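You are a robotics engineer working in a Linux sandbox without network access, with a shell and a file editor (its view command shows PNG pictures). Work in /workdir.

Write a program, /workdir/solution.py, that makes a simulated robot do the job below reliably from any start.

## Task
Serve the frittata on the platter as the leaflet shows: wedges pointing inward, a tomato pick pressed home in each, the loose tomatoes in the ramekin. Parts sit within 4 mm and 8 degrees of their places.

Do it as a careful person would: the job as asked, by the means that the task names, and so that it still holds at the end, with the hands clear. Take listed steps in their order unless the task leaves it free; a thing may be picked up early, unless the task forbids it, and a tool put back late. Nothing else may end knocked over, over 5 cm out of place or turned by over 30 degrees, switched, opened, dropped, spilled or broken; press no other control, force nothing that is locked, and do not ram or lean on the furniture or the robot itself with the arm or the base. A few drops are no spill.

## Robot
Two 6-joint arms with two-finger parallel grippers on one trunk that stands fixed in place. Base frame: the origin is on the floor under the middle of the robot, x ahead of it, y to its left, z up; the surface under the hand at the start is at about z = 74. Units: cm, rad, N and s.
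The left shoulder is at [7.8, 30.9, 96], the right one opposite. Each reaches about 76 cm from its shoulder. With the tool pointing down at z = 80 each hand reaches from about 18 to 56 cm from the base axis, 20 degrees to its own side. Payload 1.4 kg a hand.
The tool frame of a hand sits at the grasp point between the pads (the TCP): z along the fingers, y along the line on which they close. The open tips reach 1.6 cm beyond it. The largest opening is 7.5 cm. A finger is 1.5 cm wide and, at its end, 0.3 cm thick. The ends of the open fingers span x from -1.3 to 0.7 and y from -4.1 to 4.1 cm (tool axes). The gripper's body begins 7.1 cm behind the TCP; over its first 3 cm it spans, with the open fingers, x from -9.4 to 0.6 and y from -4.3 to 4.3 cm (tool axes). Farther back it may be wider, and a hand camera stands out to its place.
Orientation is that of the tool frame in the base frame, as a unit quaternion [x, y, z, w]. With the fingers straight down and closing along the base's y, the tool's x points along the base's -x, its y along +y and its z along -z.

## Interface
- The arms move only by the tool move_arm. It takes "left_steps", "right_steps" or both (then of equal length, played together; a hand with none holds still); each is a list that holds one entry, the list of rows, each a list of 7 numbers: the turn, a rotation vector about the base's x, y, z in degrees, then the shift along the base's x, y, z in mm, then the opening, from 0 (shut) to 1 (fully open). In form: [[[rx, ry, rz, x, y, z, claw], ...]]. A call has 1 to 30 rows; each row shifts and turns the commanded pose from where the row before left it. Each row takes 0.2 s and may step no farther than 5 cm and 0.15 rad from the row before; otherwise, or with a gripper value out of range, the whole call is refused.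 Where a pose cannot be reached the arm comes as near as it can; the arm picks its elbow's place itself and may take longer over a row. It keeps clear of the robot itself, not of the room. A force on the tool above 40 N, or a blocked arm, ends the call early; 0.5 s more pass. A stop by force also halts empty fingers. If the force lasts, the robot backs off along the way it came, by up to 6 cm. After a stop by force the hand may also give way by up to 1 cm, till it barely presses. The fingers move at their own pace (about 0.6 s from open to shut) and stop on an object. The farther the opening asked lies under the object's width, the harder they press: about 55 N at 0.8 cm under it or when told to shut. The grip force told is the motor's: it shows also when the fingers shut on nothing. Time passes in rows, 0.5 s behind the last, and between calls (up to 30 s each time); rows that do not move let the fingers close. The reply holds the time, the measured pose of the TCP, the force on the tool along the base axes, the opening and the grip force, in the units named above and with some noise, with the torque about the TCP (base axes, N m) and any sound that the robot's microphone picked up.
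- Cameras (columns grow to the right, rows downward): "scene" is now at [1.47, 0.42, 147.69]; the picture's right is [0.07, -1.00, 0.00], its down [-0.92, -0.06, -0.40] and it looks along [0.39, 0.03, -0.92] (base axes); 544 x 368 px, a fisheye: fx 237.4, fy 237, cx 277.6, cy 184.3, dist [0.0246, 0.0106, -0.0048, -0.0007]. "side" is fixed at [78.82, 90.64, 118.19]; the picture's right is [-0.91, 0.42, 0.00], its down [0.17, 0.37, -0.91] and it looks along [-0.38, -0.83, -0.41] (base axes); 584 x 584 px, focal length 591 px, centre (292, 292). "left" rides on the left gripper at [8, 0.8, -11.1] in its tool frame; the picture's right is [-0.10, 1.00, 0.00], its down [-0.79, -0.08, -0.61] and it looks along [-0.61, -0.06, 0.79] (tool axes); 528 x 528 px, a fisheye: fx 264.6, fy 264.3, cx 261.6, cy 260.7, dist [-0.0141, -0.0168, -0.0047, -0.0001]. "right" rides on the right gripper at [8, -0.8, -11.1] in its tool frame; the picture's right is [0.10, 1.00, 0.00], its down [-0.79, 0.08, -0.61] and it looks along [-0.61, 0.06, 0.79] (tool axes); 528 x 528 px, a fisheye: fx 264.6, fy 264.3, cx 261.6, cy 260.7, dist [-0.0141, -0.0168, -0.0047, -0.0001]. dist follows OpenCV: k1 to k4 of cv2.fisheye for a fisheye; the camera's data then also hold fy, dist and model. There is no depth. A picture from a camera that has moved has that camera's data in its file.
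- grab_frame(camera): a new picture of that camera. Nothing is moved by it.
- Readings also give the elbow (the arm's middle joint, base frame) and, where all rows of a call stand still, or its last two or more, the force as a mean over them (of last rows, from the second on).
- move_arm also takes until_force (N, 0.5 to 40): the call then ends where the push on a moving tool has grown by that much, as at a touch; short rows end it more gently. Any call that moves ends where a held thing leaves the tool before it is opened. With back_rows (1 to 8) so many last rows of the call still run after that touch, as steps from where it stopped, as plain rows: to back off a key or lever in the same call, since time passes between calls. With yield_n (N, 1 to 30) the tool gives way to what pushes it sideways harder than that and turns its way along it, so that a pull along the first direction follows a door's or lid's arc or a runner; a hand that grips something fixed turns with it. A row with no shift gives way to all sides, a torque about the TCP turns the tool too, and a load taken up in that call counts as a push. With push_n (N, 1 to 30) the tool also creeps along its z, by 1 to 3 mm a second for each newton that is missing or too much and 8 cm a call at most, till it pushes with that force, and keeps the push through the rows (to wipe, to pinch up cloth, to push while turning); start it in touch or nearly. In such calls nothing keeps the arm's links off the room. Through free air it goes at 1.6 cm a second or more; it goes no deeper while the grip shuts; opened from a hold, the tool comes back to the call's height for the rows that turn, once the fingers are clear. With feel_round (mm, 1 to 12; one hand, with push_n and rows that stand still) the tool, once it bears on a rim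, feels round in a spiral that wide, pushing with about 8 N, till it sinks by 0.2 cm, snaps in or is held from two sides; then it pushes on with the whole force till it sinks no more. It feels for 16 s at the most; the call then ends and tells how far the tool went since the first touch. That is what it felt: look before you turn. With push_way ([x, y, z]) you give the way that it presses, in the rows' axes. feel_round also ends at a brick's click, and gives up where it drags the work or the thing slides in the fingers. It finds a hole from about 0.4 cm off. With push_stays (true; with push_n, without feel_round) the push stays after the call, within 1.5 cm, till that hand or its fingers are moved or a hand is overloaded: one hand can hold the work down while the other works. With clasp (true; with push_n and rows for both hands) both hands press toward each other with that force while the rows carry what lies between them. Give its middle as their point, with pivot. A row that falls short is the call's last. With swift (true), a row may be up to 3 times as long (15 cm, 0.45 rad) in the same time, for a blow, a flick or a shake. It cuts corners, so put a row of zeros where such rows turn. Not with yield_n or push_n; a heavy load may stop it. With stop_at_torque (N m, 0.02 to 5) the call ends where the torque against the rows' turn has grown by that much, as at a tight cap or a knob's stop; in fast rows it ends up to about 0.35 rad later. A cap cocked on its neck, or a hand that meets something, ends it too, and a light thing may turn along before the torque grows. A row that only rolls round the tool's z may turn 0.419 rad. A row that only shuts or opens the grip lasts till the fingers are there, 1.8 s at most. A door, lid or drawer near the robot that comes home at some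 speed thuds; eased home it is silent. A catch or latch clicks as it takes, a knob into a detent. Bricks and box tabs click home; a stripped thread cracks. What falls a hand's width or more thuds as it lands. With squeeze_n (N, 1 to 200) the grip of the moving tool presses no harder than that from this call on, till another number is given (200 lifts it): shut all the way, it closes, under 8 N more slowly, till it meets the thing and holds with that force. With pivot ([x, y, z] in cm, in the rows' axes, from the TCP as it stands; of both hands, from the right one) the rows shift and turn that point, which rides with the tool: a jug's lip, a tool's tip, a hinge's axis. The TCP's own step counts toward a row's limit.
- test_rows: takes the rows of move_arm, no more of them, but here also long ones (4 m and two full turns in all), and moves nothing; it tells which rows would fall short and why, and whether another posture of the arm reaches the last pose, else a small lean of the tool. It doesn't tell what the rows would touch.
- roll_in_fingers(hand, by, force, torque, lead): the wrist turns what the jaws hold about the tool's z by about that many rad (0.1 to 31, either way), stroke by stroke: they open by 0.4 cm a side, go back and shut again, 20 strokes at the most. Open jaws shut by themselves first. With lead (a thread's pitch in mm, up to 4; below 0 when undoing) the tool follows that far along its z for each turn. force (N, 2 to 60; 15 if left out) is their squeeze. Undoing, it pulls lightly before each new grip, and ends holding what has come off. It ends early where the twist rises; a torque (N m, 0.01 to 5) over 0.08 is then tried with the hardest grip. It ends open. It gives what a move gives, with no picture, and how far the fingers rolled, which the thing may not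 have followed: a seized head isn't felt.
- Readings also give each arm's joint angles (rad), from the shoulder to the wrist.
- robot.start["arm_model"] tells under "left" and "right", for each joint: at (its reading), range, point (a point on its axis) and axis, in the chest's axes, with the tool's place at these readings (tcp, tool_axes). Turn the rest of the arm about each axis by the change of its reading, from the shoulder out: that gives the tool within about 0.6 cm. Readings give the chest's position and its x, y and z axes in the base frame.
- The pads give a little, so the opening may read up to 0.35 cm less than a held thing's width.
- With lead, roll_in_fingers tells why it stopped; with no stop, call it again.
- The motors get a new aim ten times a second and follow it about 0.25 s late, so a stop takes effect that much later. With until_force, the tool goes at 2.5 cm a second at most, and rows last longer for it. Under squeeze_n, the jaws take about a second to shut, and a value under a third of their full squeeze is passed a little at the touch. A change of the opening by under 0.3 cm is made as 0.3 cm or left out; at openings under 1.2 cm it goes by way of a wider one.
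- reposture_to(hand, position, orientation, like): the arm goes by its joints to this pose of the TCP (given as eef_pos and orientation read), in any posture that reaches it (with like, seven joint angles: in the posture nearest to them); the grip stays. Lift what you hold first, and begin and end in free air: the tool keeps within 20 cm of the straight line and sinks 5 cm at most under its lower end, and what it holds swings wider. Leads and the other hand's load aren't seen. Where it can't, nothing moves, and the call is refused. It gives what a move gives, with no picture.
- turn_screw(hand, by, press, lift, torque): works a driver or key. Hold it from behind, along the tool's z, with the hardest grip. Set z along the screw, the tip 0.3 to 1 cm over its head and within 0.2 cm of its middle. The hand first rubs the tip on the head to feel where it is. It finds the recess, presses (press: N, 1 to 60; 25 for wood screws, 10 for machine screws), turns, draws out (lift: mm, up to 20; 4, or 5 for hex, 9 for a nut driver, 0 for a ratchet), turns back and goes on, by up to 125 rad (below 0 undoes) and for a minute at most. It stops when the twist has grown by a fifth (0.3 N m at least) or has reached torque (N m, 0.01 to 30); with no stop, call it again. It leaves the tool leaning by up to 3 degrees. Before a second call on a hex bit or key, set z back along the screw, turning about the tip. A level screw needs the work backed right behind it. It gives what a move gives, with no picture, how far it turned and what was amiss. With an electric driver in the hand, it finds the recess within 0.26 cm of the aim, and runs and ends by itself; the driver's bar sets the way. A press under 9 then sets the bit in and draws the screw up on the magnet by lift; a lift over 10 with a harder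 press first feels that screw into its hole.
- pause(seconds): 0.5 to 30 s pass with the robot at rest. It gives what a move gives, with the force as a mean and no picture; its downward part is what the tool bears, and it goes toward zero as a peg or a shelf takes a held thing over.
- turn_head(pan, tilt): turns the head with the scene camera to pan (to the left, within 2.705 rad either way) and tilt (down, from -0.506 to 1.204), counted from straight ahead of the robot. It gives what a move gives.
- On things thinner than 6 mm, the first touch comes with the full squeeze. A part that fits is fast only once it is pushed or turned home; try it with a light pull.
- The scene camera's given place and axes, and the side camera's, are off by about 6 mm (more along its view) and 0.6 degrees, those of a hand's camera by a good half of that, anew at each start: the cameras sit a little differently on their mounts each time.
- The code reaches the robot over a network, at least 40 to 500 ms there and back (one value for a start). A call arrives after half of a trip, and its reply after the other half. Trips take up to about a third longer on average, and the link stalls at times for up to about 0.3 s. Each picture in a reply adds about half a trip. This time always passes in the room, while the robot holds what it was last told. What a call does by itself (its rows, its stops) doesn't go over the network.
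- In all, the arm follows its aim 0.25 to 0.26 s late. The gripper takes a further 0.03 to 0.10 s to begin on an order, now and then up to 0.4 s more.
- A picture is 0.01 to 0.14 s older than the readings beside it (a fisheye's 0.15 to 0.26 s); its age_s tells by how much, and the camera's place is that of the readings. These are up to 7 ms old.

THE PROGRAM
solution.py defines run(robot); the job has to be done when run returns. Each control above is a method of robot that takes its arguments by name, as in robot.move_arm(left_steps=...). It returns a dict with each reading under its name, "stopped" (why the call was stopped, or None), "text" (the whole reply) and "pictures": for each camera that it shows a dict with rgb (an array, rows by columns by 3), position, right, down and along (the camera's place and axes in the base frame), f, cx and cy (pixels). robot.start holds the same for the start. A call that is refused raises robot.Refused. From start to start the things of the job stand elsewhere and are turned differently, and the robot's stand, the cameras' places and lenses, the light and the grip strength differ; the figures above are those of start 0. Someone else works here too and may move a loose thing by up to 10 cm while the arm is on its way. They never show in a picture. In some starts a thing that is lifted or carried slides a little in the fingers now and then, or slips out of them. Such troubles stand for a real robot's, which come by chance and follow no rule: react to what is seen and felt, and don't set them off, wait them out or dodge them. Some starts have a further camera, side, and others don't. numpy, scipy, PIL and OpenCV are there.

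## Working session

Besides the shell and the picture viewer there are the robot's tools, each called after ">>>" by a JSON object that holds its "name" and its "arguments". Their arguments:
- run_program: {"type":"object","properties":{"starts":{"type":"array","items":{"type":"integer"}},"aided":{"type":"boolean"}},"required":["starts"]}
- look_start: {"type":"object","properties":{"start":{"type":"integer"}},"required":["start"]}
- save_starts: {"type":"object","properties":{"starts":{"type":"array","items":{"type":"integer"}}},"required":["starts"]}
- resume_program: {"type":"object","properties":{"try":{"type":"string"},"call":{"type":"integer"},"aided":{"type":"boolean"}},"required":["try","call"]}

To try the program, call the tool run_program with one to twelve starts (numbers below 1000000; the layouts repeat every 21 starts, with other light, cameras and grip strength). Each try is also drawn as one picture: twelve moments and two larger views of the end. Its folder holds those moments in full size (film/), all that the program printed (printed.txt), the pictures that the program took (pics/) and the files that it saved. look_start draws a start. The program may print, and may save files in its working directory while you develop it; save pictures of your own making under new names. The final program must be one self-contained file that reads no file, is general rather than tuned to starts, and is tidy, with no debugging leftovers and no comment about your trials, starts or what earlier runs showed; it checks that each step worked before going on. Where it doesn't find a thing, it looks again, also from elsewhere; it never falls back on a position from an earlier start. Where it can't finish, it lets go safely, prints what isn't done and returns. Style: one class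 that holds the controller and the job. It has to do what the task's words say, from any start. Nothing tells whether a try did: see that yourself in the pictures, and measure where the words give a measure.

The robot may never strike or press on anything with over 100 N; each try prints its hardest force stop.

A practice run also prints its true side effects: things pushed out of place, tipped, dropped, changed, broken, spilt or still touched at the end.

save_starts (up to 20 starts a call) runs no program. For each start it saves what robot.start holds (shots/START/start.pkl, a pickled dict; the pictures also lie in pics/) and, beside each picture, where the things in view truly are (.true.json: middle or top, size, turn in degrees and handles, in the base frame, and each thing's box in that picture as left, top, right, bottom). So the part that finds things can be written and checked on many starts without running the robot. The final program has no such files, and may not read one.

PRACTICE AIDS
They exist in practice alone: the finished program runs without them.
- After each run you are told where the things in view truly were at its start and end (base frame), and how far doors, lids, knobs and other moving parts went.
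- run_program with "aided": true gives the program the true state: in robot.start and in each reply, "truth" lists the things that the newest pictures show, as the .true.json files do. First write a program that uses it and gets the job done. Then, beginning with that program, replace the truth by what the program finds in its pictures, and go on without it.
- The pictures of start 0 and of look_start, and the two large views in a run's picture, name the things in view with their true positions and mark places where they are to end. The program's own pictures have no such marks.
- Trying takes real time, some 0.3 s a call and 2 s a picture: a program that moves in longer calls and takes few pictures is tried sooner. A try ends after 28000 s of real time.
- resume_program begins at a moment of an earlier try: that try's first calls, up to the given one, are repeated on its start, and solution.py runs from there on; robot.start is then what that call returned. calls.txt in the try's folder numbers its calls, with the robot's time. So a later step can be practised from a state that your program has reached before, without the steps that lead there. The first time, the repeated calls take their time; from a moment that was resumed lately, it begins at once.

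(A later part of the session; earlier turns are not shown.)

```bash
cd /workdir && cat src/b_views.py
```

```text
# ---------------------------------------------------------------- pictures

# A pixel is described by how yellow, how red and how bright it is; a tint is a direction in that space.
TINTS = {"red": (0, 1, 0), "egg": (1, -1.5, 0), "green": (0.4, -1, 0), "blue": (-1, 0, -0.3), "white": (-1, 0, 0),
         "brown": (0, 4, -0.1)}
# By how much a tint must exceed the table's to count at all, and to count in full.
RAMPS = {"red": (0.3, 0.6), "egg": (0.08, 0.25), "green": (0.04, 0.14), "blue": (0.5, 0.9), "white": (0.06, 0.18),
         "brown": (0.05, 0.3)}
LENS_CIRCLE = 272
JOINT_SLACK = 0.002


def camera_pose(picture):
    axes = np.array([picture[key] for key in ("right", "down", "along")]).T
    return pose(Rotation.from_matrix(axes).as_matrix(), picture["position"])


def make_view(picture, arm, other):
    """A picture of a hand's camera, with its colours, its place and how far the robot lets it see."""
    red, green, blue = cv2.split(np.log(cv2.GaussianBlur(picture["rgb"].astype(np.float32), (0, 0), 0.7) + 4))
    view = Record(arm=arm, rgb=picture["rgb"], colour=cv2.merge([(red + green) / 2 - blue, red - green, (red + green + blue) / 3]),
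                  focal=np.array([picture["f"], picture["fy"]]), centre=np.array([picture["cx"], picture["cy"]]),
                  dist=picture["dist"], reading=read_angles(arm, camera_pose(picture) @ inverse(arm.seat)),
                  way=arm.way, slack=np.zeros(6))
    view.loads = joint_loads(arm, view.reading)
    view.tool, view.eye = mounted(view, arm.flaws)
    height, width = view.rgb.shape[:2]
    pixels = np.stack(np.meshgrid(np.arange(1, width, 2.0), np.arange(1, height, 2.0)), -1)
    rays = rays_of(view, pixels.reshape(-1, 2))
    depth = np.where(norm(pixels - view.centre).ravel() < LENS_CIRCLE, np.inf, 0)
    for part, frame in hand_parts(view.tool, arm.gap):
        depth = np.minimum(depth, entry(part, frame, pos(view.eye), rays, 0.2))
    for spheres in (arm_spheres(other, true_angles(other)), link_spheres(arm, view.reading)):
        for centre, radius in zip(*spheres):
            depth = np.minimum(depth, ball_entry(centre - pos(view.eye), radius + 0.5, rays))
    view.depth = np.pad(depth.reshape(pixels.shape[:2])[2:-2, 2:-2], 2).astype(np.float32)
    return view


def mounted(view, flaws):
    """The poses of the tool and of the camera, had the arm these flaws."""
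    tool = tool_pose(view.arm, view.reading + joint_flaws(flaws, view.loads, view.way) + view.slack)
    tool = shifted(tool, flaws[24:] - view.arm.flaws[24:])
    return tool, tool @ view.arm.seat @ pose(turn(flaws[18:21]), flaws[21:24])


def lens(view, angle):
    return 1 + np.polyval([*view.dist[::-1], 0], angle ** 2)


def project(view, points):
    local = (points - pos(view.eye)) @ rot(view.eye)
    aside = norm(local[..., :2]) + 1e-9
    angle = np.arctan2(aside, local[..., 2])
    return local[..., :2] * (angle * lens(view, np.minimum(angle, 1.2)) / aside)[..., None] * view.focal + view.centre


def rays_of(view, pixels):
    flat = (pixels - view.centre) / view.focal
    angle = bent = norm(flat)
    for _ in range(4):
        angle = bent / lens(view, np.minimum(angle, 1.2))
    return np.c_[unit(flat) * np.sin(angle)[:, None], np.cos(angle)] @ rot(view.eye).T


def sample(image, pixels, mode=cv2.INTER_LINEAR):
    """The image's values at any array of pixels."""
    count = pixels.size // 2
    rows = np.resize((pixels - 0.5).astype(np.float32), (count // 512 + 1, 512, 2))
    values = cv2.remap(image, rows, None, mode, borderMode=cv2.BORDER_REPLICATE)
    return values.reshape(-1, *image.shape[2:])[:count].reshape(pixels.shape[:-1] + image.shape[2:]).astype(np.float32)


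def ball_entry(centre, radius, rays):
    along = rays @ centre
    inside = radius ** 2 - centre @ centre + along ** 2
    return np.where((inside > 0) & (along > 0), along - np.sqrt(np.abs(inside)), np.inf)


def entry(part, frame, eye, rays, pad=0.0):
    """How far rays from the eye go until they enter the part."""
    eye, rays = apply(inverse(frame), eye), rays @ rot(frame)
    if part.radius:
        return ball_entry(part.middle - eye, part.radius + pad, rays)
    out = np.full(len(rays), np.inf)
    aside = part.middle - eye
    near = norm(np.cross(rays, aside)) < part.size + pad + 0.5
    slope = rays[near] @ part.planes[:, :3].T + 1e-9
    cut = -(part.planes[:, :3] @ eye + part.planes[:, 3] - pad) / slope
    first, last = np.where(slope < 0, cut, 0).max(1, initial=0), np.where(slope > 0, cut, np.inf).min(1, initial=np.inf)
    through_opening = part.hollow & (np.abs(eye[2] + first * rays[near, 2] - part.points[:, 2].max() - pad) < 0.01)
    out[near] = np.where(first < last, np.where(through_opening, last, first), np.inf)
    return out


def in_sight(view, points, blockers=()):
    """The pixels of points, and which of the points neither the robot nor a blocking part hides."""
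    pixels, away = project(view, points), points - pos(view.eye)
    seen = sample(view.depth, pixels / 2, cv2.INTER_NEAREST) > norm(away)
    for part, frame in blockers:
        if seen.any():
            seen[seen] = entry(part, frame, pos(view.eye), unit(away[seen]), 0.03) > norm(away[seen])
    return pixels, seen


def outline(part, eye):
    """Points on the part's silhouette as seen from the eye, with their tangents."""
    count = int(np.clip(14 * part.size + 20, 36, 130))
    ahead = unit(part.middle - eye)
    right = unit(np.cross(ahead, [0.3, 0.5, 0.8]))
    down = np.cross(ahead, right)
    if part.radius:
        sine, circle = min(part.radius / norm(part.middle - eye), 1), ring(1, 0, count)[:, :2]
        return (part.middle + part.radius * (np.sqrt(1 - sine ** 2) * circle @ [right, down] - sine * ahead),
                circle @ [down, -right])
    away = part.points - eye
    flat = away @ np.c_[right, down] / np.maximum(away @ ahead, 0.01)[:, None]
    hull = part.points[cv2.convexHull(flat.astype(np.float32), returnPoints=False)[:, 0]]
    sides = np.roll(hull, -1, 0) - hull
    ends = np.r_[0, np.cumsum(norm(unit(hull + sides - eye) - unit(hull - eye)))]
    spots = (np.arange(count) + 0.5) / count * ends[-1]
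    k = np.searchsorted(ends, spots) - 1
    return hull[k] + sides[k] * ((spots - ends[k]) / np.diff(ends)[k])[:, None], unit(sides[k])


def peaks(responses, steps):
    """Where each row has its maximum, between samples, and how high that is."""
    i, rows = np.clip(responses.argmax(1), 1, len(steps) - 2), np.arange(len(responses))
    before, top, after = responses[rows, i - 1], responses[rows, i], responses[rows, i + 1]
    return steps[i] + np.clip((before - after) / np.minimum(2 * (before - 2 * top + after), -1e-9), -1, 1) * (steps[1] - steps[0]), top


def shade(view, tint, pixels):
    """How strongly pixels show a tint, with no heed to shades that lie far beyond its range."""
    low, high = RAMPS[tint]
    return np.clip((sample(view.colour, pixels) - view.arm.table) @ TINTS[tint], 2 * low - high, 2 * high - low)


def find_edges(view, tint, pixels, normals, width):
    """Along each normal: the offset at which the tint ends, and how sharply it does."""
    steps = np.arange(-2.5 * width - 2, 2.5 * width + 2.01, 0.5)
    lines = pixels[:, None] + steps[:, None] * normals[:, None]
    lines = lines + np.array([-1, 0, 1])[:, None, None, None] * (normals[:, None, ::-1] * [1, -1])
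    shades, rgb = shade(view, tint, lines).mean(0), sample(view.rgb, lines).mean(0)
    drop = np.pad(shades[:, :-6] - shades[:, 6:], ((0, 0), (3, 3)))
    rough, strength = peaks(drop * np.exp(-0.5 * (steps / (1.5 * width)) ** 2), steps)
    change = np.pad(norm(rgb[:, :-4] - rgb[:, 4:]), ((0, 0), (2, 2)))
    return peaks(change * np.exp(-0.5 * ((steps - rough[:, None]) / 1.5) ** 2), steps)[0], strength


def best_shift(view, pieces, reach):
    """The shift in the picture, within reach, that lays the pieces of an outline best on the edges of their tints."""
    shifts = np.stack(grid(*[np.arange(-reach, reach + 1, 2.0)] * 2), -1)
    drop = np.hstack([shade(view, tint, pixels + shifts[:, None] - 3 * normals) - shade(view, tint, pixels + shifts[:, None] + 3 * normals)
                      for _, pixels, normals, tint in pieces])
    return shifts[np.argmax(np.clip(drop, -0.3, 0.3).mean(1) - 0.03 * (norm(shifts) / reach) ** 2)]


def trace(view, thing, width, others=(), reach=0):
    """The visible outline of a thing: its own points, where the picture shows them, the normals, the contrast."""
    eye, own = apply(inverse(thing.pose), pos(view.eye)), [part for part in thing.parts if part.tint]
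    pieces = []
    for part in own:
        points, tangents = outline(part, eye)
        spot = unit(apply(thing.pose, part.middle) - pos(view.eye))
        blockers = [(other, thing.pose) for other in own if other is not part]
        for other, frame in others:
            away = apply(frame, other.middle) - pos(view.eye)
            if norm(np.cross(away, spot)) < other.size + part.size * norm(away) / norm(part.middle - eye) + 0.5:
                blockers.append((other, frame))
        pixels, seen = in_sight(view, apply(thing.pose, points), blockers)
        normals = unit(project(view, apply(thing.pose, points + 0.02 * tangents)) - pixels)[:, ::-1] * [1, -1]
        normals *= np.sign((normals * (pixels - project(view, apply(thing.pose, part.middle)))).sum(1))[:, None]
        if seen.any():
            pieces.append((points[seen], pixels[seen], normals[seen], part.tint))
    if sum(len(piece[0]) for piece in pieces) < 10:
        return None
    points, pixels, normals = (np.concatenate([piece[i] for piece in pieces]) for i in range(3))
    shift = best_shift(view, pieces, reach) if reach else 0
    offsets, strength = np.hstack([find_edges(view, tint, at + shift, out, width) for _, at, out, tint in pieces])
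    return Record(view=view, thing=thing, points=points, pixels=pixels + shift + offsets[:, None] * normals,
                  normals=normals, strength=strength)


def misses(sighting):
    """By how many pixels the outline misses the edges, and how that changes as its points move."""
    points = apply(sighting.thing.pose, sighting.points)
    errors = ((project(sighting.view, points + np.vstack([[0, 0, 0], 1e-3 * np.eye(3)])[:, None]) - sighting.pixels) * sighting.normals).sum(-1)
    return errors[0], points, (errors[1:] - errors[0]).T * 1e3


def on_edge(sighting):
    errors, _, slopes = misses(sighting)
    return (np.abs(errors) < 0.9 + 0.04 * norm(slopes)) & (sighting.strength > 0.08)


def adjust(views, things, widths, others=(), reach=0, arms=()):
    """Fits the poses of things to their outlines in the views; given arms, it fits their flaws as well.

    Each thing is held to thing.anchor with thing.hold, a weight matrix on its twist. It gets thing.due,
    the number of its outline's points in sight, thing.shown, those that lie on an edge, and their share, thing.match.
    """
    spans = [slice(6 * i, 6 * i + 6) for i in range(len(things))]
    first = 6 * len(things)
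    flaw_spans = {arm.name: np.arange(27) + first + 27 * i for i, arm in enumerate(arms)}
    slack_spans = [np.arange(6) + first + 27 * len(arms) + 6 * i for i in range(len(views) if arms else 0)]
    size = first + 27 * len(arms) + 6 * len(slack_spans)
    for width in widths:
        sightings = [(i, j, trace(view, thing, width, parts_of([t for t in [*things, *others] if t is not thing]), reach))
                     for i, view in enumerate(views) for j, thing in enumerate(things)]
        sightings = [entry for entry in sightings if entry[2]]
        for loose in (8, 3, 1.5, 1, 1) if reach else (2, 1, 1):
            normal, pull = 1e-6 * np.eye(size), np.zeros(size)
            for thing, span in zip(things, spans):
                normal[span, span] += thing.hold
                pull[span] -= thing.hold @ twist_to(thing.anchor, thing.pose)
            for arm in arms:
                span = flaw_spans[arm.name]
                normal[np.ix_(span, span)] += arm.flaw_hold
                pull[span] -= arm.flaw_hold @ (arm.flaws - arm.flaw_mean)
            levers = []
            for view, span in zip(views, slack_spans):
                normal[span, span] += JOINT_SLACK ** -2
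                pull[span] -= view.slack / JOINT_SLACK ** 2
                lever = np.array([twist_to(view.eye, mounted(view, view.arm.flaws + step)[1]) for step in 1e-5 * np.eye(27)]).T * 1e5
                levers.append(np.hstack([lever, lever[:, :6]]))
            for i, j, sighting in sightings:
                errors, points, slopes = misses(sighting)
                terms, index = np.hstack([np.cross(points - pos(things[j].pose), slopes), slopes]), np.r_[spans[j]]
                if arms:
                    terms = np.hstack([terms, -np.hstack([np.cross(points - pos(views[i].eye), slopes), slopes]) @ levers[i]])
                    index = np.r_[index, flaw_spans[views[i].arm.name], slack_spans[i]]
                weights = np.clip(sighting.strength / 0.15, 0, 1) / (1 + (errors / (0.6 * width * loose)) ** 2) / width ** 2
                normal[np.ix_(index, index)] += terms.T @ (terms * weights[:, None])
                pull[index] -= terms.T @ (weights * errors)
            step = np.linalg.solve(normal, pull)
            for thing, span in zip(things, spans):
                thing.pose = nudged(thing.pose, step[span])
            for arm in arms:
                arm.flaws = arm.flaws + step[flaw_spans[arm.name]]
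            for view, span in zip(views, slack_spans):
                view.slack = view.slack + step[span]
                view.tool, view.eye = mounted(view, view.arm.flaws)
        reach = 0
    for thing in things:
        hits = [on_edge(sighting) for _, _, sighting in sightings if sighting.thing is thing]
        thing.shown, thing.due = sum(hit.sum() for hit in hits), sum(len(hit) for hit in hits)
        thing.match = thing.shown / max(thing.due, 1)
    return sightings
```

```bash
cd /workdir && cat src/b_wfind.py src/c_room.py
```

```text
# ---------------------------------------------------------------- finding things

CELL = 0.4
MAP = np.stack(np.meshgrid(np.arange(20, 90, CELL), np.arange(-64, 74, CELL), [TABLE], indexing="ij"), -1)[:, :, 0]
COUNTS = {"platter": 1, "board": 1, "holder": 1, "tray": 1, "ramekin": 1, "tomato": 4, "wedge": 6, "pick": 6}
FIXTURES = ("platter", "board", "holder", "tray")
# The heights above the table at which the origin of a thing lies when it rests flat.
RESTS = {"ramekin": (0, FLOOR), "tomato": (1.19, 1.19 + FLOOR, 1.59 + FLOOR), "pick": (1.19,), "wedge": (1.3, 1.3 + FLOOR, 2.5)}
LEAST_MATCH = {"wedge": 0.72, "tomato": 0.7, "ramekin": 0.6}
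ON_ITS_SIDE = about(0, np.pi / 2) @ about(2, deg(15.6))
YAWS = about(2, deg(np.arange(0, 360, 10)))
# How a kind is searched for: the levels at which the views are merged, the heights of its origin, its rotations.
SEARCHES = {
    "platter": ((1.0,), (0,), YAWS[:1]), "ramekin": ((1.0, 2.6), (0,), YAWS[:1]), "board": ((1.1,), (0,), YAWS[:18]),
    "holder": ((2.3,), (0,), YAWS[:18]), "tray": ((0.5,), (0,), YAWS[:18]),
    "tomato": ((1.2, 2.0, 2.8, 3.6), (1.2, 2.0, 2.8), YAWS[:1]),
    "wedge": ((0.7, 1.9, 3.1, 4.3), (1.3, 2.5), np.concatenate([YAWS, YAWS @ ON_ITS_SIDE])),
}


def tie(thing, tilt, yaw, aside, height, anchor=None):
    """Says how well the pose of a thing is known."""
    thing.anchor = thing.pose if anchor is None else anchor
    thing.hold = np.diag(np.array([tilt, tilt, yaw, aside, aside, height]) ** -2.0)
    return thing


def make_thing(kind, frame):
    thing = Record(kind=kind, parts=SHAPES[kind], pose=frame, match=0.0, shown=0, due=0, home=False, tries=0, laid_aside=False)
    return tie(thing, *{"wedge": (0.2, 0.3, 2, 0.8), "pick": (0.3, 0.3, 2, 0.8), "tomato": (0.01, 0.01, 2, 0.8),
                        "ramekin": (0.03, 0.01, 2, 0.4)}.get(kind, (0.002, 0.2, 3, 0.02)))


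def let_rest(thing):
    """Ties a thing to the surface under it if it seems to lie flat on it."""
    rests = TABLE + np.array(RESTS.get(thing.kind, [0]))
    rest = rests[np.argmin(np.abs(rests - thing.pose[2, 3]))]
    rolls = thing.kind in ("tomato", "pick")
    tilt, yaw = {"tomato": (0.001, 0.001), "ramekin": (0.05, 0.001)}.get(thing.kind, (0.3, 0.3))
    near = abs(rest - max(thing.pose[2, 3], rests[0])) < (0.4 if thing.kind == "ramekin" else 0.22)
    if near and (rolls or thing.pose[2, 2] > np.cos(deg(4))):
        level = rot(thing.pose) if rolls else about(2, heading(thing.pose[:3, 0]))
        return tie(thing, tilt if rolls else 0.003, yaw, 2, 0.03, pose(level, [*thing.pose[:2, 3], rest]))
    return tie(thing, tilt, yaw, 2, 0.8)


def fall(thing):
    """How far a tomato falls when it is let go; all else is set down."""
    rests = TABLE + np.array(RESTS["tomato"])
    return thing.pose[2, 3] - rests[rests < thing.pose[2, 3] + 0.3].max(initial=rests[0]) if thing.kind == "tomato" else 0


def table_colour(views):
    """The colour of the table in one camera; most of the near half of the map is bare."""
    colours = []
    for view in views:
        pixels, seen = in_sight(view, MAP[5:105:3, 50:290:3])
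        colours.append(sample(view.colour, pixels[seen]))
    return np.median(np.concatenate(colours), 0)


def shares(views, points, tint, blockers=()):
    """The share of the views that show a tint at each point; near and steep views count most."""
    total, weights = 0, 1e-4
    for view in views:
        pixels, seen = in_sight(view, points, blockers)
        away, colour = points - pos(view.eye), sample(view.colour, pixels) - view.arm.table
        weight = seen * (np.abs(away[..., 2]) + 2) / norm(away) ** 2
        total, weights = total + weight * np.interp(colour @ TINTS[tint], RAMPS[tint], (0, 1)), weights + weight
    return total / weights


def likely_poses(layers, kind, rotations, heights):
    """Poses at which a shape fills a volume of shares, with little around it: clusters of rivals, best first."""
    part = SHAPES[kind][0]
    steps = CELL * np.arange(-int(part.size / CELL) - 4, int(part.size / CELL) + 5)
    patch = np.stack(np.meshgrid(steps, steps, [0], indexing="ij"), -1)[:, :, 0]
    frames, scores = [], []
    for rotation, height in itertools.product(rotations, heights):
        local = np.array([patch + (level - height) * UP for level in layers]) @ rotation
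        depth = (local @ part.planes[:, :3].T + part.planes[:, 3]).max(-1)
        inside, around = (depth < 0) & (depth > -3), (depth > 0.2) & (depth < 1.3)
        around &= (np.array(list(layers)) > height + (part.points @ rotation[2]).min())[:, None, None]
        if inside.any():
            kernels = inside / inside.sum() - 0.8 * around / around.sum()
            scores.append(sum(cv2.filter2D(share, -1, kernel, borderType=cv2.BORDER_CONSTANT) for share, kernel in zip(layers.values(), kernels)))
            frames.append(pose(rotation, height * UP))
    scores, frames = np.array(scores), np.array(frames)
    best = scores.max(0)
    tops = np.argwhere((best == ndimage.maximum_filter(best, 7)) & (best > 0.1))
    clusters = []
    for i, j in sorted(tops, key=lambda top: -best[tuple(top)]):
        window = np.s_[max(i - 5, 0):i + 6, max(j - 5, 0):j + 6]
        local = scores[:, window[0], window[1]].reshape(len(frames), -1)
        rivals = []
        for k in np.argsort(-local.max(1)):
            frame = shifted(frames[k], MAP[window].reshape(-1, 3)[local[k].argmax()])
            if local[k].max() < 0.75 * best[i, j] or len(rivals) == 4:
                break
            if all(norm(twist_to(frame, rival) * [2, 2, 2, 0.6, 0.6, 1]) > 1 for rival in rivals):
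                rivals.append(frame)
        clusters.append(rivals)
    return clusters


def pick_through(views, centre, blockers=()):
    """The pose of a pick with its tomato here that best explains the green around it, and how green that is."""
    yaw, rise = grid(deg(np.arange(0, 360, 10)), deg([-90, -65, -40, -15, 10, 35, 60, 90]))
    frames = pose(about(2, yaw) @ about(1, np.pi / 2 - rise), centre)
    slices = apply(frames, np.vstack([ring(1.1, -1.55, 12), ring(0.5, -1.8, 4)]))
    green = shares(views, slices, "green", [*blockers, (SHAPES["tomato"][0], frames[0])]).mean(-1)
    return frames[green.argmax()], green.max()


def fitted(views, kind, frames, others):
    """The thing that fits the views best, from these first guesses at its pose."""
    rivals = []
    for frame in frames:
        rivals.append(make_thing(kind, frame))
        if kind in FIXTURES:
            adjust(views, rivals[-1:], (6, 4), others, reach=24)
        adjust(views, rivals[-1:], (4, 2, 1.2), others, reach=6)
        if rivals[-1].match > 0.8:
            break
    return max(rivals, key=lambda thing: thing.match * thing.shown ** 0.25)


def candidates(views, kind):
    """Clusters of poses at which the views suggest a thing of this kind."""
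    levels, heights, rotations = SEARCHES[kind]
    layers = {level: shares(views, MAP + level * UP, SHAPES[kind][0].tint).astype(np.float32) for level in levels}
    return likely_poses(layers, kind, rotations, heights)


def find_things(views, known):
    """The things in the views that are not among the known ones."""
    things = list(known)
    for kinds in (("ramekin",), ("wedge",), ("board",), ("holder",), ("tray",), ("tomato", "pick")):
        clusters = candidates(views, kinds[0]) if any(missing(things, kind) for kind in kinds) else []
        for rivals in clusters[:40]:
            if any(missing(things, kind) for kind in kinds) and not taken(things, kinds[0], rivals[0]):
                thing = fitted(views, kinds[0], rivals, things)
                if "pick" in kinds:
                    frame, green = pick_through(views, pos(thing.pose), parts_of(things))
                    thing = fitted(views, "pick", [frame], things) if green > 0.35 else thing
                if missing(things, thing.kind) and plausible(views, thing, things):
                    things.append(let_rest(thing))
    return things[len(known):]


def missing(things, kind):
    return COUNTS[kind] - sum(thing.kind == kind or (kind == "pick" and pierced(thing)) for thing in things)


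def taken(things, kind, frame):
    """Whether a thing of this kind would lie in one of the things."""
    middle = apply(frame, [SHAPES[kind][0].middle])
    size, round_thing = SHAPES[kind][0].size, kind in ("tomato", "pick")
    return any(distance_to(thing, middle)[0] < (0.9 if round_thing else 0.2)
               or (thing.kind == kind and norm(pos(thing.pose) - pos(frame)) < 0.6 * size)
               for thing in things if round_thing or thing.kind not in ("tomato", "pick"))


def plausible(views, thing, others):
    """Whether a fitted thing lies on the edges, is filled with its tint and has a place of its own."""
    part = thing.parts[0]
    inner = apply(thing.pose, part.middle + 0.75 * (part.points - part.middle))
    filled = shares(views, inner, part.tint, parts_of(others)).mean() if thing.kind in ("wedge", "tomato") else 1
    return (thing.match > LEAST_MATCH.get(thing.kind, 0.5) and thing.shown > 20 and filled > 0.55
            and -0.5 < apply(thing.pose, part.points)[:, 2].min() - TABLE < 4 and not taken(others, thing.kind, thing.pose))


def align_ribs(views, platter, others, span=31):
    """Turns the model of the platter onto its ribs, which show as light strips between dark lines."""
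    turns = deg(np.arange(-span, span + 0.1, 0.5))
    rib, radius = grid(np.arange(6) * SECTOR, np.arange(6.0, 13.5))
    tops, aside = radius[:, None] * polar(turns[:, None] + rib) + 1.2 * UP, 0.4 * polar(turns[:, None] + rib + np.pi / 2)
    contrast = 0
    for view in views:
        pixels, seen = in_sight(view, apply(platter.pose, np.array([tops, tops + aside, tops - aside])), parts_of(others))
        middle, left, right = sample(view.colour, pixels)[..., 2]
        contrast += (np.clip(2 * np.minimum(middle - left, middle - right), -0.1, 0.4) * seen.all(0)).sum(1)
    (found,), (strength,) = peaks(contrast[None], turns)
    if strength > 2:
        platter.pose = platter.pose @ pose(about(2, found), np.zeros(3))


def hole_depth(views, wedge, others):
    """How much darker than its surroundings the spot of the hole is on the wedge's top; 0 if no view shows it."""
    spots = HOLE + np.vstack([[0, 0, 0], ring(0.13, 0, 6)])[:, None] + np.vstack([[0, 0, 0], ring(0.55, 0, 8)])
    total, weights = 0, 0.02
    for view in views:
        pixels, seen = in_sight(view, apply(wedge.pose, spots), parts_of(others))
        light, away = sample(view.colour, pixels)[..., 2], pos(view.eye) - apply(wedge.pose, HOLE)
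        weight = seen.all() * max(unit(away) @ wedge.pose[:3, 2] - 0.25, 0) * (20 / norm(away)) ** 2
        total, weights = total + weight * (np.percentile(light[:, 1:], 25, axis=1) - light[:, 0]).max(), weights + weight
    return total / weights


def among(thing, things):
    return any(thing is other for other in things)


def but(things, *left_out):
    return [thing for thing in things if not among(thing, left_out)]


def hold_still(thing, loose):
    """Ties a thing to its pose, so that a single view moves it across the line of sight but not along it."""
    if loose:
        return let_rest(thing)
    if thing.kind in FIXTURES:
        return tie(thing, 0.001, 0.01, 0.1, 0.01, let_rest(thing).anchor)
    return tie(thing, 0.02, 0.02, 0.1, 0.1)


def make_out(views, things, arms):
    """Adds what the views show to the things; the better the things are known, the better the arms' flaws are."""
    if missing(things, "platter"):
        for rivals in candidates(views, "platter")[:1]:
            things.insert(0, make_thing("platter", rivals[0]))
    adjust(views, things[:1], (6, 4, 2.5, 1.5), things[1:], reach=30, arms=arms)
    for _ in range(4):
        new = find_things(views, things)
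        things += new
        rough = [thing for thing in things if thing.kind in FIXTURES[1:]]
        for widths in (2, 1.2, 1), (1,):
            adjust(views, [let_rest(thing) for thing in but(things, *rough)], widths, rough, arms=arms)
        adjust(views, rough, (3, 2, 1.2), but(things, *rough), reach=6)
        if not new or not any(missing(things, kind) for kind in COUNTS):
            break


def vanished(thing, things):
    """Whether the last fit of a known thing had it in sight and did not find it, or found one of the others."""
    if thing.kind not in FIXTURES and taken(but(things, thing), thing.kind, thing.pose):
        return True
    return thing.due > 16 and thing.match < 0.6 * LEAST_MATCH.get(thing.kind, 0.6)


def still_there(views, things):
    """Those of the things that the views show where they were."""
    for thing in things:
        adjust(views, [hold_still(thing, not thing.home)], (3, 1.5), but(things, thing), reach=6)
    return [thing for thing in things if not vanished(thing, things)]


# ---------------------------------------------------------------- obstacles

TALL = 30.0
BODY_MIDDLE, BODY_HALF = np.array([0.0, 0.0, 80.0]), np.array([18.0, 46.5, 9.0])


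def unknown_heights():
    """What is taken for granted before the survey: the room above the middle of the table is free."""
    return np.where((MAP[..., 0] > 72) | (MAP[..., 1] < -43.5), TALL, 8.0)


def strangeness(view, things):
    """For each pixel, from 0 to 1: how unlike wood its colour is, and the same with dark patches counted in."""
    yellow, red, light = np.moveaxis(view.colour - view.arm.table, -1, 0)
    coloured = np.max([-yellow / 0.14, -red / 0.07, (yellow - np.maximum(red, 0)) / 0.2, red / 0.35], 0)
    dark = cv2.morphologyEx(light, cv2.MORPH_BLACKHAT, np.ones((35, 35))) / 0.4
    known = np.zeros(light.shape, np.uint8)
    for part, frame in parts_of(things):
        cv2.fillPoly(known, [np.int32(project(view, apply(frame, outline(part, apply(inverse(frame), pos(view.eye)))[0])))], 1)
    return np.clip(2 * np.dstack([coloured, np.maximum(coloured, dark)]) - 1.3, 0, 1) * (1 - cv2.dilate(known, np.ones((5, 5))))[..., None]


def map_heights(views, things):
    """The height of whatever else stands on the table: up to where many views see bare wood through it."""
    heights, left = np.zeros(MAP.shape[:2] + (2,)), np.ones(MAP.shape[:2], bool)
    for part, frame in parts_of(things):
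        spots = (apply(frame, part.points) - MAP[0, 0])[:, 1::-1] / CELL
        left &= cv2.fillConvexPoly(np.zeros(left.shape), cv2.convexHull(np.int32(spots.round())), 1) == 0
    left = np.dstack([ndimage.binary_erosion(left, iterations=2, border_value=1)] * 2)
    blockers = parts_of(thing for thing in things if thing.kind in ("ramekin", "wedge"))
    images = [strangeness(view, things) for view in views]
    for level in np.r_[0.8:8:0.8, 9:TALL:2]:
        cells = left[..., 1].copy()
        points, covered, total, weights = MAP[cells] + level * UP, 0, 0, 1e-4
        for view, image in zip(views, images):
            pixels, seen = in_sight(view, points, blockers)
            weight = (seen / norm(points - pos(view.eye)))[:, None]
            total, weights = total + weight * sample(image, pixels), weights + weight
            covered += in_sight(view, points)[1][:, None]
        left[cells] &= np.where(covered > 1, total > 0.6 * weights, unknown_heights()[cells][:, None] > level)
        left = ndimage.binary_opening(left, np.ones((2, 2, 1)))
        heights[left] = level + (0.8 if level < 8 else 2)
    # The robot's own body shows behind the map's near edge. What is merely dark and flat is a shadow.
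    heights[:10] = heights[10]
    return np.where(heights[..., 1] > 3.5, heights[..., 1], heights[..., 0])


def distance_field(heights):
    """The distance to the nearest obstacle, up to 7 cm, in layers above the table."""
    flat = np.array([cv2.distanceTransform((heights <= z).astype(np.uint8), cv2.DIST_L2, 5) for z in np.arange(0, TALL, CELL)])
    flat = np.clip((flat - 1) * CELL, -CELL, 7)
    field = flat.copy()
    for i in range(1, int(7 / CELL)):
        field[i:] = np.minimum(field[i:], np.hypot(flat[:-i], (i - 0.5) * CELL))
    return np.moveaxis(field, 0, -1)


def room_around(scene, points):
    """The distance from points to the mapped obstacles, the robot's body, the things and the table.

    The table's top is known best of all, so it counts as a little farther off than it is.
    """
    flat = points.reshape(-1, 3)
    room = ndimage.map_coordinates(scene.field, ((flat - MAP[0, 0]) / CELL).T, order=1, mode="nearest")
    room = np.minimum(room, np.maximum(2 * (flat[:, 2] - TABLE) + 0.1, -1))
    room = np.minimum(room, (np.abs(flat - BODY_MIDDLE) - BODY_HALF).max(1) - 1.5)
    low = np.flatnonzero(flat[:, 2] < TABLE + 13)
    for thing in scene.things:
        span = max(norm(part.middle) + part.size for part in thing.parts) + 4
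        near = low[norm(flat[low] - pos(thing.pose)) < span]
        room[near] = np.minimum(room[near], distance_to(thing, flat[near]))
    return room.reshape(points.shape[:-1])


def clearance(scene, arm, q, gap, load=None):
    """For each posture, the least room around the hand, the links and the points of a load, given in the tool's frame."""
    tools, (links, radii) = tool_pose(arm, q), link_spheres(arm, q)
    points, radii = [hand_points(tools, gap), links], np.r_[HAND[:, 3], radii]
    if load is not None:
        points, radii = points + [apply(tools, load)], np.r_[radii, np.zeros(len(load))]
    return (room_around(scene, np.concatenate(points, -2)) - radii).min(-1)


def arms_apart(arm, q, other, other_q):
    (mine, my_radii), (theirs, their_radii) = arm_spheres(arm, q), arm_spheres(other, other_q)
    return (norm(mine[..., :, None, :] - theirs[..., None, :, :]) - my_radii[:, None] - their_radii).min((-1, -2))
```

```bash
cd /workdir && cat src/d_plan.py
```

```text
# ---------------------------------------------------------------- planning

HOVER = 4.5
PAD = np.array([0.05, 0.0, 1.0])
FINGERTIP = np.array([0.2, 0.0, 1.3])
TILTS = deg(np.r_[-45:30:7.5, 30:66:4])
FLIPS = np.array([0, np.pi])


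def strain(arm, q):
    """What speaks against postures for coming near a joint's stop or the end of the reach; infinite beyond it."""
    room = joint_room(arm, q)
    return np.where(room < 0, np.inf, 12 * np.maximum(0.25 - room, 0) ** 2 + 5 * np.maximum(0.8 - q[..., 2], 0) ** 2)


def crowding(room):
    return np.where(room < 0.05, np.inf, 6 * np.maximum(0.8 - room, 0) ** 2)


def entry_strain(arm, tools):
    return strain(arm, joint_angles(arm, tools)) + 0.3 * strain(arm, joint_angles(arm, backed(tools, HOVER)))


def entry_room(scene, arm, tools, gaps):
    """The least room around the hand on its way down to these poses."""
    return np.min([clearance(scene, arm, joint_angles(arm, backed(tools, height)), gaps) + 0.15 * height
                   for height in (0, 1, 2.5)], 0)


def without(scene, *things):
    return Record(things=but(scene.things, *things), field=scene.field, lane=scene.lane)


def cheapest(costs, surcharge, patience=2000):
    """The index and the total of the best choice, where the surcharge is too slow to be reckoned for all."""
    order = np.argsort(costs)[:min(np.isfinite(costs).sum(), patience)]
    best, least = None, np.inf
    for first in range(0, len(order), 100):
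        chunk = order[first:first + 100]
        if costs[chunk[0]] >= least - 0.05:
            break
        totals = costs[chunk] + surcharge(chunk)
        if totals.min() < least:
            best, least = chunk[totals.argmin()], totals.min()
    return best, least


def on_its_side(thing):
    return thing.kind == "wedge" and abs(thing.pose[2, 2]) < 0.6


def tip_angle(held):
    """How far a held pick's tip points from the fingers' way toward the camera."""
    return np.arctan2(-held[..., 0, 2], -held[..., 2, 2])


def pinches_slice(held):
    """Whether fingers that close on a pick's tomato would meet the slice under it first."""
    x, y, z = np.moveaxis(apply(held, ring(1.33, -1.28, 24)), -1, 0)
    front, back = (np.interp(-z, -FINGER[:, 0], FINGER[:, i]) for i in (1, 2))
    return ((np.abs(y) > 1.1) & (z < 1.7) & (x < front + 0.1) & (x > back - 0.1)).any(-1)


def grasps(thing):
    """Poses of the tool that take hold of a thing, the openings to come with, and what speaks against each."""
    at, banks = pos(thing.pose), deg(np.arange(-32, 33, 8))
    if thing.kind == "ramekin":
        around, flip, skew, bank, tilt = grid(deg(np.arange(0, 360, 15)), FLIPS, deg([-30, -15, 0, 15, 30]), 2 * banks[2:-2], TILTS)
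        seats = pose(about(2, around) @ about(0, deg(-15)), at + 3.8 * polar(around + np.pi / 2) + 2.2 * UP)
        gaps, costs = np.full(len(tilt), 2.6), (skew / 0.3) ** 2 + (bank / 0.25) ** 2
    elif on_its_side(thing):
        flip, skew, bank, tilt = grid(FLIPS, deg([-12, 0, 12]), banks[1:-1], TILTS)
        seats = pose(about(2, heading(thing.pose[:3, 2]) + np.pi / 2), apply(thing.pose, [1.6, 0, 0]))
        gaps, costs = np.full(len(tilt), 4.4), (skew / 0.25) ** 2 + (bank / 0.22) ** 2
    elif thing.kind == "wedge":
        along, rise, spare, flip, skew, bank, tilt = grid([0.6, 1.4, 2.3], [0, 0.4], [1.4, 2.3], FLIPS, deg([-12, 0, 12]), banks[1:-1], TILTS)
        # The fingers bear on the tapered sides with that edge of theirs which is nearest to the wide end.
        edges = apply(placed(tool_rotation(flip, 0 * bank, tilt), PAD, (rise - 0.1)[:, None] * UP), FINGER_EDGES)
        high, low = (np.where(edges[..., 2] < level, edges[..., 0], -9).max(1) for level in (1.1, 0.1))
        seats = thing.pose @ pose(np.eye(3), np.c_[along - high, 0 * along, rise - 0.1])
        gaps = 2.85 + 0.56 * along + spare
        costs = (skew / 0.25) ** 2 + (bank / 0.22) ** 2 + (along - 1.4) ** 2 + rise + 2 * (high - low) ** 2
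    elif thing.kind == "tomato":
        rise, gaps, flip, skew, bank, tilt = grid([0, 0.2, 0.35], [3.1, 3.9], FLIPS, deg(np.arange(-90, 90, 10)), banks, TILTS)
        seats, costs = pose(np.eye(3), at + rise[:, None] * UP), (bank / 0.4) ** 2 + (rise / 0.25) ** 2
    else:
        along, rise, narrow, flip, skew, bank, tilt = grid([0, 0.3, -2.9], [0, 0.25], [0, 0.8], FLIPS, deg(np.arange(-40, 41, 10)), banks, TILTS)
        seats = pose(about(2, heading(thing.pose[:3, 2])), at + np.outer(along, thing.pose[:3, 2]) + rise[:, None] * UP)
        gaps, costs = np.where(along < 0, 2.3, 4.0) - narrow, (bank / 0.4) ** 2 + (rise / 0.25) ** 2 + np.where(along < 0, 6, along)
    tools = seats @ placed(tool_rotation(flip + skew, bank, tilt), PAD, np.zeros(3))
    if thing.kind == "pick":
        held = inverse(tools) @ thing.pose
        costs = costs + np.where(along < 0, (held[:, 1, 2] / 0.4) ** 2, (held[:, 1, 2] / 0.25) ** 2 + 2 * pinches_slice(held))
    return Record(tools=tools, gaps=gaps, costs=costs + 0.5 * (tilt - 0.25) ** 2)


def plan_grasp(scene, arm, thing, places=None):
    """The best grasp from which the thing can go to one of the places; with none given, a pick is to be pivoted."""
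    options = grasps(thing)
    costs = options.costs + entry_strain(arm, options.tools)
    able = np.isfinite(costs)
    tools, gaps, costs = options.tools[able], options.gaps[able], costs[able]
    holds, ends = inverse(thing.pose) @ tools, tools.copy()
    if places:
        onward = np.full(len(tools), np.inf)
        for frame, cost in zip(places.frames, places.costs):
            totals = cost + strain(arm, joint_angles(arm, frame @ holds))
            ends[totals < onward], onward = frame @ holds[totals < onward], np.minimum(onward, totals)
        costs = costs + onward
    elif thing.kind == "pick":
        held = inverse(holds)
        costs[(tip_angle(held) < deg(40)) | (np.abs(held[:, 1, 2]) > 0.3) | (norm(pos(held) - PAD) > 0.6)] = np.inf

    def surcharge(k):
        after = crowding(entry_room(without(scene, thing), arm, ends[k], gaps[k]) + 0.1) if places else 0
        return crowding(entry_room(scene, arm, tools[k], gaps[k])) + after

    best, cost = cheapest(costs, surcharge)
    return None if best is None else Record(arm=arm, thing=thing, tool=tools[best], gap=gaps[best], cost=cost)


def plan_release(scene, arm, places):
    """The best of the places for what the hand holds, and how wide to open there."""
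    choice, spare = grid(np.arange(len(places.frames)), [1.8, 1.2, 0.7])
    tools = places.frames[choice] @ inverse(arm.held)
    costs = places.costs[choice] + entry_strain(arm, tools) + 0.5 * (1.8 - spare) ** 2
    costs += 0.7 * np.abs(joint_angles(arm, shifted(tools, HOVER * UP)) - arm.reading).max(1)
    best, cost = cheapest(costs, lambda k: crowding(entry_room(scene, arm, tools[k], arm.gap + spare[k]) + 0.1))
    return None if best is None else Record(frame=places.frames[choice[best]], gap=arm.gap + spare[best], cost=cost)


def on_platter(platter, angle, radius, height):
    return platter.pose @ pose(about(2, angle), radius * polar(angle) + height * UP)


def slots(platter):
    return on_platter(platter, (np.arange(6) + 0.5) * SECTOR, WEDGE_PLACE, FLOOR + 1.3)


def ramekin_places(platter):
    return Record(frames=on_platter(platter, deg(np.arange(0.0, 360, 10)), 0, FLOOR), costs=np.zeros(36))


def tomato_places(arm, platter, ramekin, tomatoes):
    """Places in the ramekin beside the tomatoes there: the leaflet's square, from the far side, and as low as can be."""
    angle, drop = grid(deg(np.arange(0, 360, 15)), [0.1, 0.5, 0.9, 1.3, 1.8])
    spots = pos(ramekin.pose) + 1.75 * polar(angle + heading(platter.pose[:3, 0])) + (1.58 + drop[:, None]) * UP
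    costs = 0.6 * drop ** 2 + 2 * np.sin(2 * angle) ** 2 - 0.15 * (norm(spots[:, :2] - arm.base[:2]) - norm(pos(ramekin.pose)[:2] - arm.base[:2]))
    for tomato in tomatoes:
        away = spots - pos(tomato.pose)
        costs += np.where(norm(away) < 2.4, np.inf, 4 * np.maximum(2.5 - norm(away[:, :2]), 0) ** 2)
    spot, yaw, bank, tilt = grid(np.flatnonzero(np.isfinite(costs)), deg(np.arange(-60, 61, 20)), deg([-15, 0, 15]), deg(np.arange(10, 46, 7)))
    rotations = tool_rotation(heading(pos(ramekin.pose) - arm.base) + yaw, bank, tilt)
    return Record(frames=pose(rotations @ rot(arm.held), spots[spot]), costs=costs[spot] + bank ** 2)


def levelled(thing):
    """The rotation nearest to the thing's in which it lies at rest."""
    axis = thing.pose[:3, 2]
    if thing.kind == "pick":
        return turn_between(axis, polar(heading(axis)) - 0.08 * UP) @ rot(thing.pose)
    if on_its_side(thing):
        faces = SHAPES["wedge"][0].planes[:, :3] @ rot(thing.pose).T
        return turn_between(faces[faces[:, 2].argmin()], -UP) @ rot(thing.pose)
    return turn_between(axis, UP * np.sign(axis[2])) @ rot(thing.pose)


def spare_places(scene, arm, user, thing):
    """Free places on the table where an arm can lay a thing so that it is handy for the arm that is to use it."""
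    x, y = grid(np.arange(27, 56, 2.0), np.arange(-44, 50, 2.0))
    spots, scene = np.c_[x, y, TABLE + 0 * x], without(scene, thing)
    room = room_around(scene, spots[:, None] + np.vstack([ring(0, 2, 1), ring(2.8, 2, 8), ring(5.5, 2, 16)])).min(1)
    costs = np.where(room < 1.5, np.inf, 0.5 * (4.1 - room) ** 2) + 0.02 * norm(spots - pos(thing.pose))
    for base in (arm.base, user.base):
        costs += (np.maximum(np.abs(norm(spots[:, :2] - base[:2]) - 38) - 4, 0) / 4) ** 2
    costs += np.interp(norm(spots[:, None] - scene.lane).min(1) - RIM, [6, 6.5, 8, 10], [200, 4, 1, 0])
    best = np.argsort(costs)[:9:4]
    spot, yaw, askew = grid(best, deg(np.arange(0, 360, 15)), [0, 1])
    rotations = about(2, yaw) @ np.array([levelled(thing), rot(thing.pose)])[askew]
    frames = pose(rotations, spots[spot] + (0.03 - (rotations[:, 2] @ corners(thing).T).min(1))[:, None] * UP)
    # A wedge that lies crosswise can be taken from either end; a pick is best taken from beyond its tip.
    outward = heading(spots[spot] - user.base)
    off = {"wedge": wrap(heading(rotations[:, :, 1]) - outward, np.pi), "pick": wrap(heading(rotations[:, :, 2]) - outward)}.get(thing.kind, 0)
    return Record(frames=frames, costs=costs[spot] - costs[best[0]] + 2 * off ** 2 + 8 * askew)


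def plan_shove(scene, arm, wedge):
    """A push with the shut fingertips that topples a wedge off its side, or swings its tip round to where it can be taken."""
    if on_its_side(wedge):
        up = np.sign(wedge.pose[2, 1])
        after = wedge.pose @ pose(about(0, up * np.pi / 2), [0, -1.0 * up, -3.1])
        pushes = [([2.6, 1.3 * up, 3.0], [2.6, 1.3 * up, -2.2], pose(about(2, heading(after[:3, 0])), pos(after)))]
    else:
        pushes = [([-2.6, 2.6 * side, 0.1], [-2.6, -2.8 * side, 0.1], wedge.pose @ placed(about(2, side * deg(35)), [2.7, 0, 0], [2.7, 0, 0]))
                  for side in (1, -1)]
    yaw, bank, tilt = grid(heading(pos(wedge.pose) - arm.base) + deg(np.arange(-90, 91, 15)), deg([-30, -15, 0, 15, 30]), TILTS)
    plans = []
    for start, end, after in pushes:
        starts, ends = (placed(tool_rotation(yaw, bank, tilt), FINGERTIP, apply(wedge.pose, point)) for point in (start, end))
        off = wrap(heading(after[:3, 0]) - heading(pos(after) - arm.base), np.pi)
        costs = entry_strain(arm, starts) + entry_strain(arm, ends) + bank ** 2 + 0.5 * tilt ** 2 + 2 * off ** 2
        best, cost = cheapest(costs, lambda k: crowding(entry_room(scene, arm, starts[k], 0.0))
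                              + crowding(entry_room(without(scene, wedge), arm, ends[k], 0.0)))
        if best is not None:
            plans.append(Record(start=starts[best], end=ends[best], after=after, cost=cost))
    return min(plans, key=lambda plan: plan.cost, default=None)


def workplace(scene, arms, platter):
    """The place nearest to the platter's own at which both arms reach all over it."""
    shifts = np.stack(grid(np.arange(-16, 0.1, 0.5), np.arange(-2, 2.1, 0.5), [0]), -1)
    spots = pos(platter.pose) + shifts
    fixed = without(scene, platter, *(thing for thing in scene.things if thing.kind not in FIXTURES))
    room = room_around(fixed, spots[:, None] + ring(RIM, 1, 48)).min(1)
    costs = 8 * np.maximum(1.5 - room, 0) ** 2 + 0.1 * norm(shifts) + np.maximum(44 - spots[:, 0], 0) ** 2
    for arm in arms:
        costs += 0.2 * np.maximum(norm(spots[:, :2] - arm.base[:2]) - 51.5, 0) ** 2
    return spots[costs.argmin()]


def plan_slide(scene, arm, platter, way):
    """Where shut fingertips go down to draw the platter by the inside of its near rim, or to push it by the outside."""
    draws, ahead = way[0] < 0, unit(way)
    yaw, tilt, aside = grid(deg(np.arange(-120, 121, 15)), deg([-15, 0, 15, 30]), [-1.6, -0.8, 0.8, 1.6] if draws else [0])
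    tips = pos(platter.pose) + (12.3 * ahead + 1.05 * UP if draws else 0.5 * UP - 16.5 * ahead) + np.outer(aside, np.cross(UP, ahead))
    starts = placed(tool_rotation(yaw, 0 * yaw, tilt), [0.25, 0, 1.6], tips)
    touches, ends = shifted(starts, 1.2 * ahead), shifted(starts, 1.2 * ahead + way)
    costs = entry_strain(arm, starts) + entry_strain(arm, ends) + 0.5 * tilt ** 2 + 0.1 * aside ** 2
    riders = [thing for thing in scene.things if rides(platter, thing)]
    best, cost = cheapest(costs, lambda k: crowding(entry_room(scene, arm, starts[k], 0.0))
                          + crowding(entry_room(without(scene, platter), arm, touches[k], 0.0) - 0.5)
                          + crowding(entry_room(without(scene, platter, *riders), arm, ends[k], 0.0)))
    return None if best is None else Record(arm=arm, start=starts[best], end=ends[best], cost=cost)


PEG = np.array([0.1, 0.0, 0.7])
PEG_RADIUS = 3.1
# A pick is turned in the fingers until its tip leans by this much from their way.
TIP_ANGLE = deg(48)


def peg_poses(tool, held, rotation, angles, back=0.0):
    """Poses of the helping hand whose shut fingertips lie across the stick of a held pick at these angles."""
    offsets = PEG_RADIUS * np.stack([np.sin(angles), np.full(len(angles), -held[1, 2]), np.cos(angles)], -1)
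    return placed(rotation, PEG + back * UP, apply(tool, pos(held) + offsets))


def plan_pivot(scene, arm, helper):
    """Where the two hands meet to turn a pick: the holding hand's pose and the helping hand's rotation."""
    spots = np.stack(grid(np.arange(34, 45, 2), np.arange(-16, 1, 2), TABLE + np.arange(10, 20)), -1)
    yaw = heading(spots - helper.base)
    tools = placed(tool_rotation(yaw + np.pi / 2, 0 * yaw, deg(10) + 0 * yaw), PAD, spots)
    rotations = about(2, yaw) @ about(1, deg(-65)) @ about(2, -np.pi / 2) @ DOWNWARD
    pegs = joint_angles(helper, np.array([peg_poses(tool, arm.held, rotation, deg([150, 90, 30])) for tool, rotation in zip(tools, rotations)]))
    q = joint_angles(arm, tools)
    costs = strain(arm, q) + strain(helper, pegs).max(1) + 0.15 * spots[:, 2] + 0.004 * norm(spots[:, :2] - [41, -6]) ** 2
    swept = PAD + np.vstack([ring(4, 0, 12)[:, [0, 2, 1]]])
    best, _ = cheapest(costs, lambda k: crowding(np.minimum(clearance(scene, arm, q[k], arm.gap, swept),
                                                            clearance(scene, helper, pegs[k], 0.0).min(1)) - 1.5))
    if best is None:
        raise RuntimeError("no room to turn the pick")
    return tools[best], rotations[best]


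def pick_places(wedge, held):
    """Poses of a held pick that stands pressed home in a wedge."""
    upright = turn_between(held[:3, 2], UP) @ rot(held)
    return Record(frames=pose(about(2, deg(np.arange(0, 360, 6))) @ upright, apply(wedge.pose, PICK_SEAT)), costs=np.zeros(60))


def load_points(arm):
    """The corners of what the hand holds, in the tool's frame."""
    if arm.load:
        return apply(arm.held, np.vstack([part.points[::1 + len(part.points) // 20] for part in arm.load.parts]))
    return None


def detours(arm, start, goal):
    """Lists of postures that end at the goal: the direct way first, then higher ones and ones nearer to the robot."""
    def lifted(q, up, back):
        return joint_angles(arm, shifted(tool_pose(arm, q), up * UP - back * polar(q[0])))

    yield [goal]
    for up, back in ((3, 0), (6, 0), (6, 6), (12, 4), (16, 14)):
        yield [lifted((start + goal) / 2, up, back), goal]
        yield [lifted(start, up, back), lifted(goal, up, back), goal]
        yield [lifted(start, up, back), lifted((start + goal) / 2, up + 3, back + 8), lifted(goal, up, back), goal]


def viewpoint(scene, arm, point, earlier=(), wanted=UP, distances=(6, 10)):
    """A posture from which the hand's camera looks at a point, from another side than the earlier views did."""
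    yaw, bank, tilt, aside, ahead = grid(heading(point - arm.base) + deg(np.arange(-100, 101, 20)), deg([-30, -15, 0, 15, 30]),
                                         deg(np.arange(-30, 46, 15)), [2.5, 7], distances)
    tools = placed(tool_rotation(yaw, bank, tilt), np.c_[aside, 0 * aside, ahead], point)
    q, sights = joint_angles(arm, tools), unit(pos(tools @ arm.seat) - point)
    costs = 4 * (1 - sights @ wanted) + 0.3 * np.abs(q - arm.reading).max(1) + 0.05 * ahead + strain(arm, q)
    for view in earlier:
        costs += 3 * np.exp(-(norm(sights - unit(pos(view.eye) - point)) / 0.45) ** 2)
    best, _ = cheapest(costs, lambda k: crowding(clearance(scene, arm, q[k], FULL_GAP, load_points(arm)) - 1.2))
    if best is None:
        raise RuntimeError("no place to look from")
    return q[best]


def in_place(things, platter, thing, tolerance):
    """Whether a thing is where the leaflet shows it."""
    served = [other for other in things if other.home]
    if thing.kind == "tomato":
        spots = [apply(inverse(other.pose), pos(thing.pose)) for other in served if other.kind == "ramekin"]
        return any(norm(spot[:2]) < 2.8 and spot[2] < 2.6 for spot in spots)
    if thing.kind == "pick":
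        return False
    places = slots(platter) if thing.kind == "wedge" else ramekin_places(platter).frames
    errors = np.array([twist_to(place, thing.pose) for place in places])
    return bool(((norm(errors[:, 3:5]) < tolerance) & (np.abs(errors[:, 5]) < 0.4) & (norm(errors[:, :3]) < deg(6))).any())


def rides(platter, thing):
    return thing is not platter and norm(apply(inverse(platter.pose) @ thing.pose, corners(thing))[:, :2]).max() < RIM


def in_the_way(thing, lane, margin):
    """Whether a thing lies where the platter would be at one of these places."""
    return norm((apply(thing.pose, corners(thing))[:, None] - lane)[..., :2]).min() < RIM + margin
```

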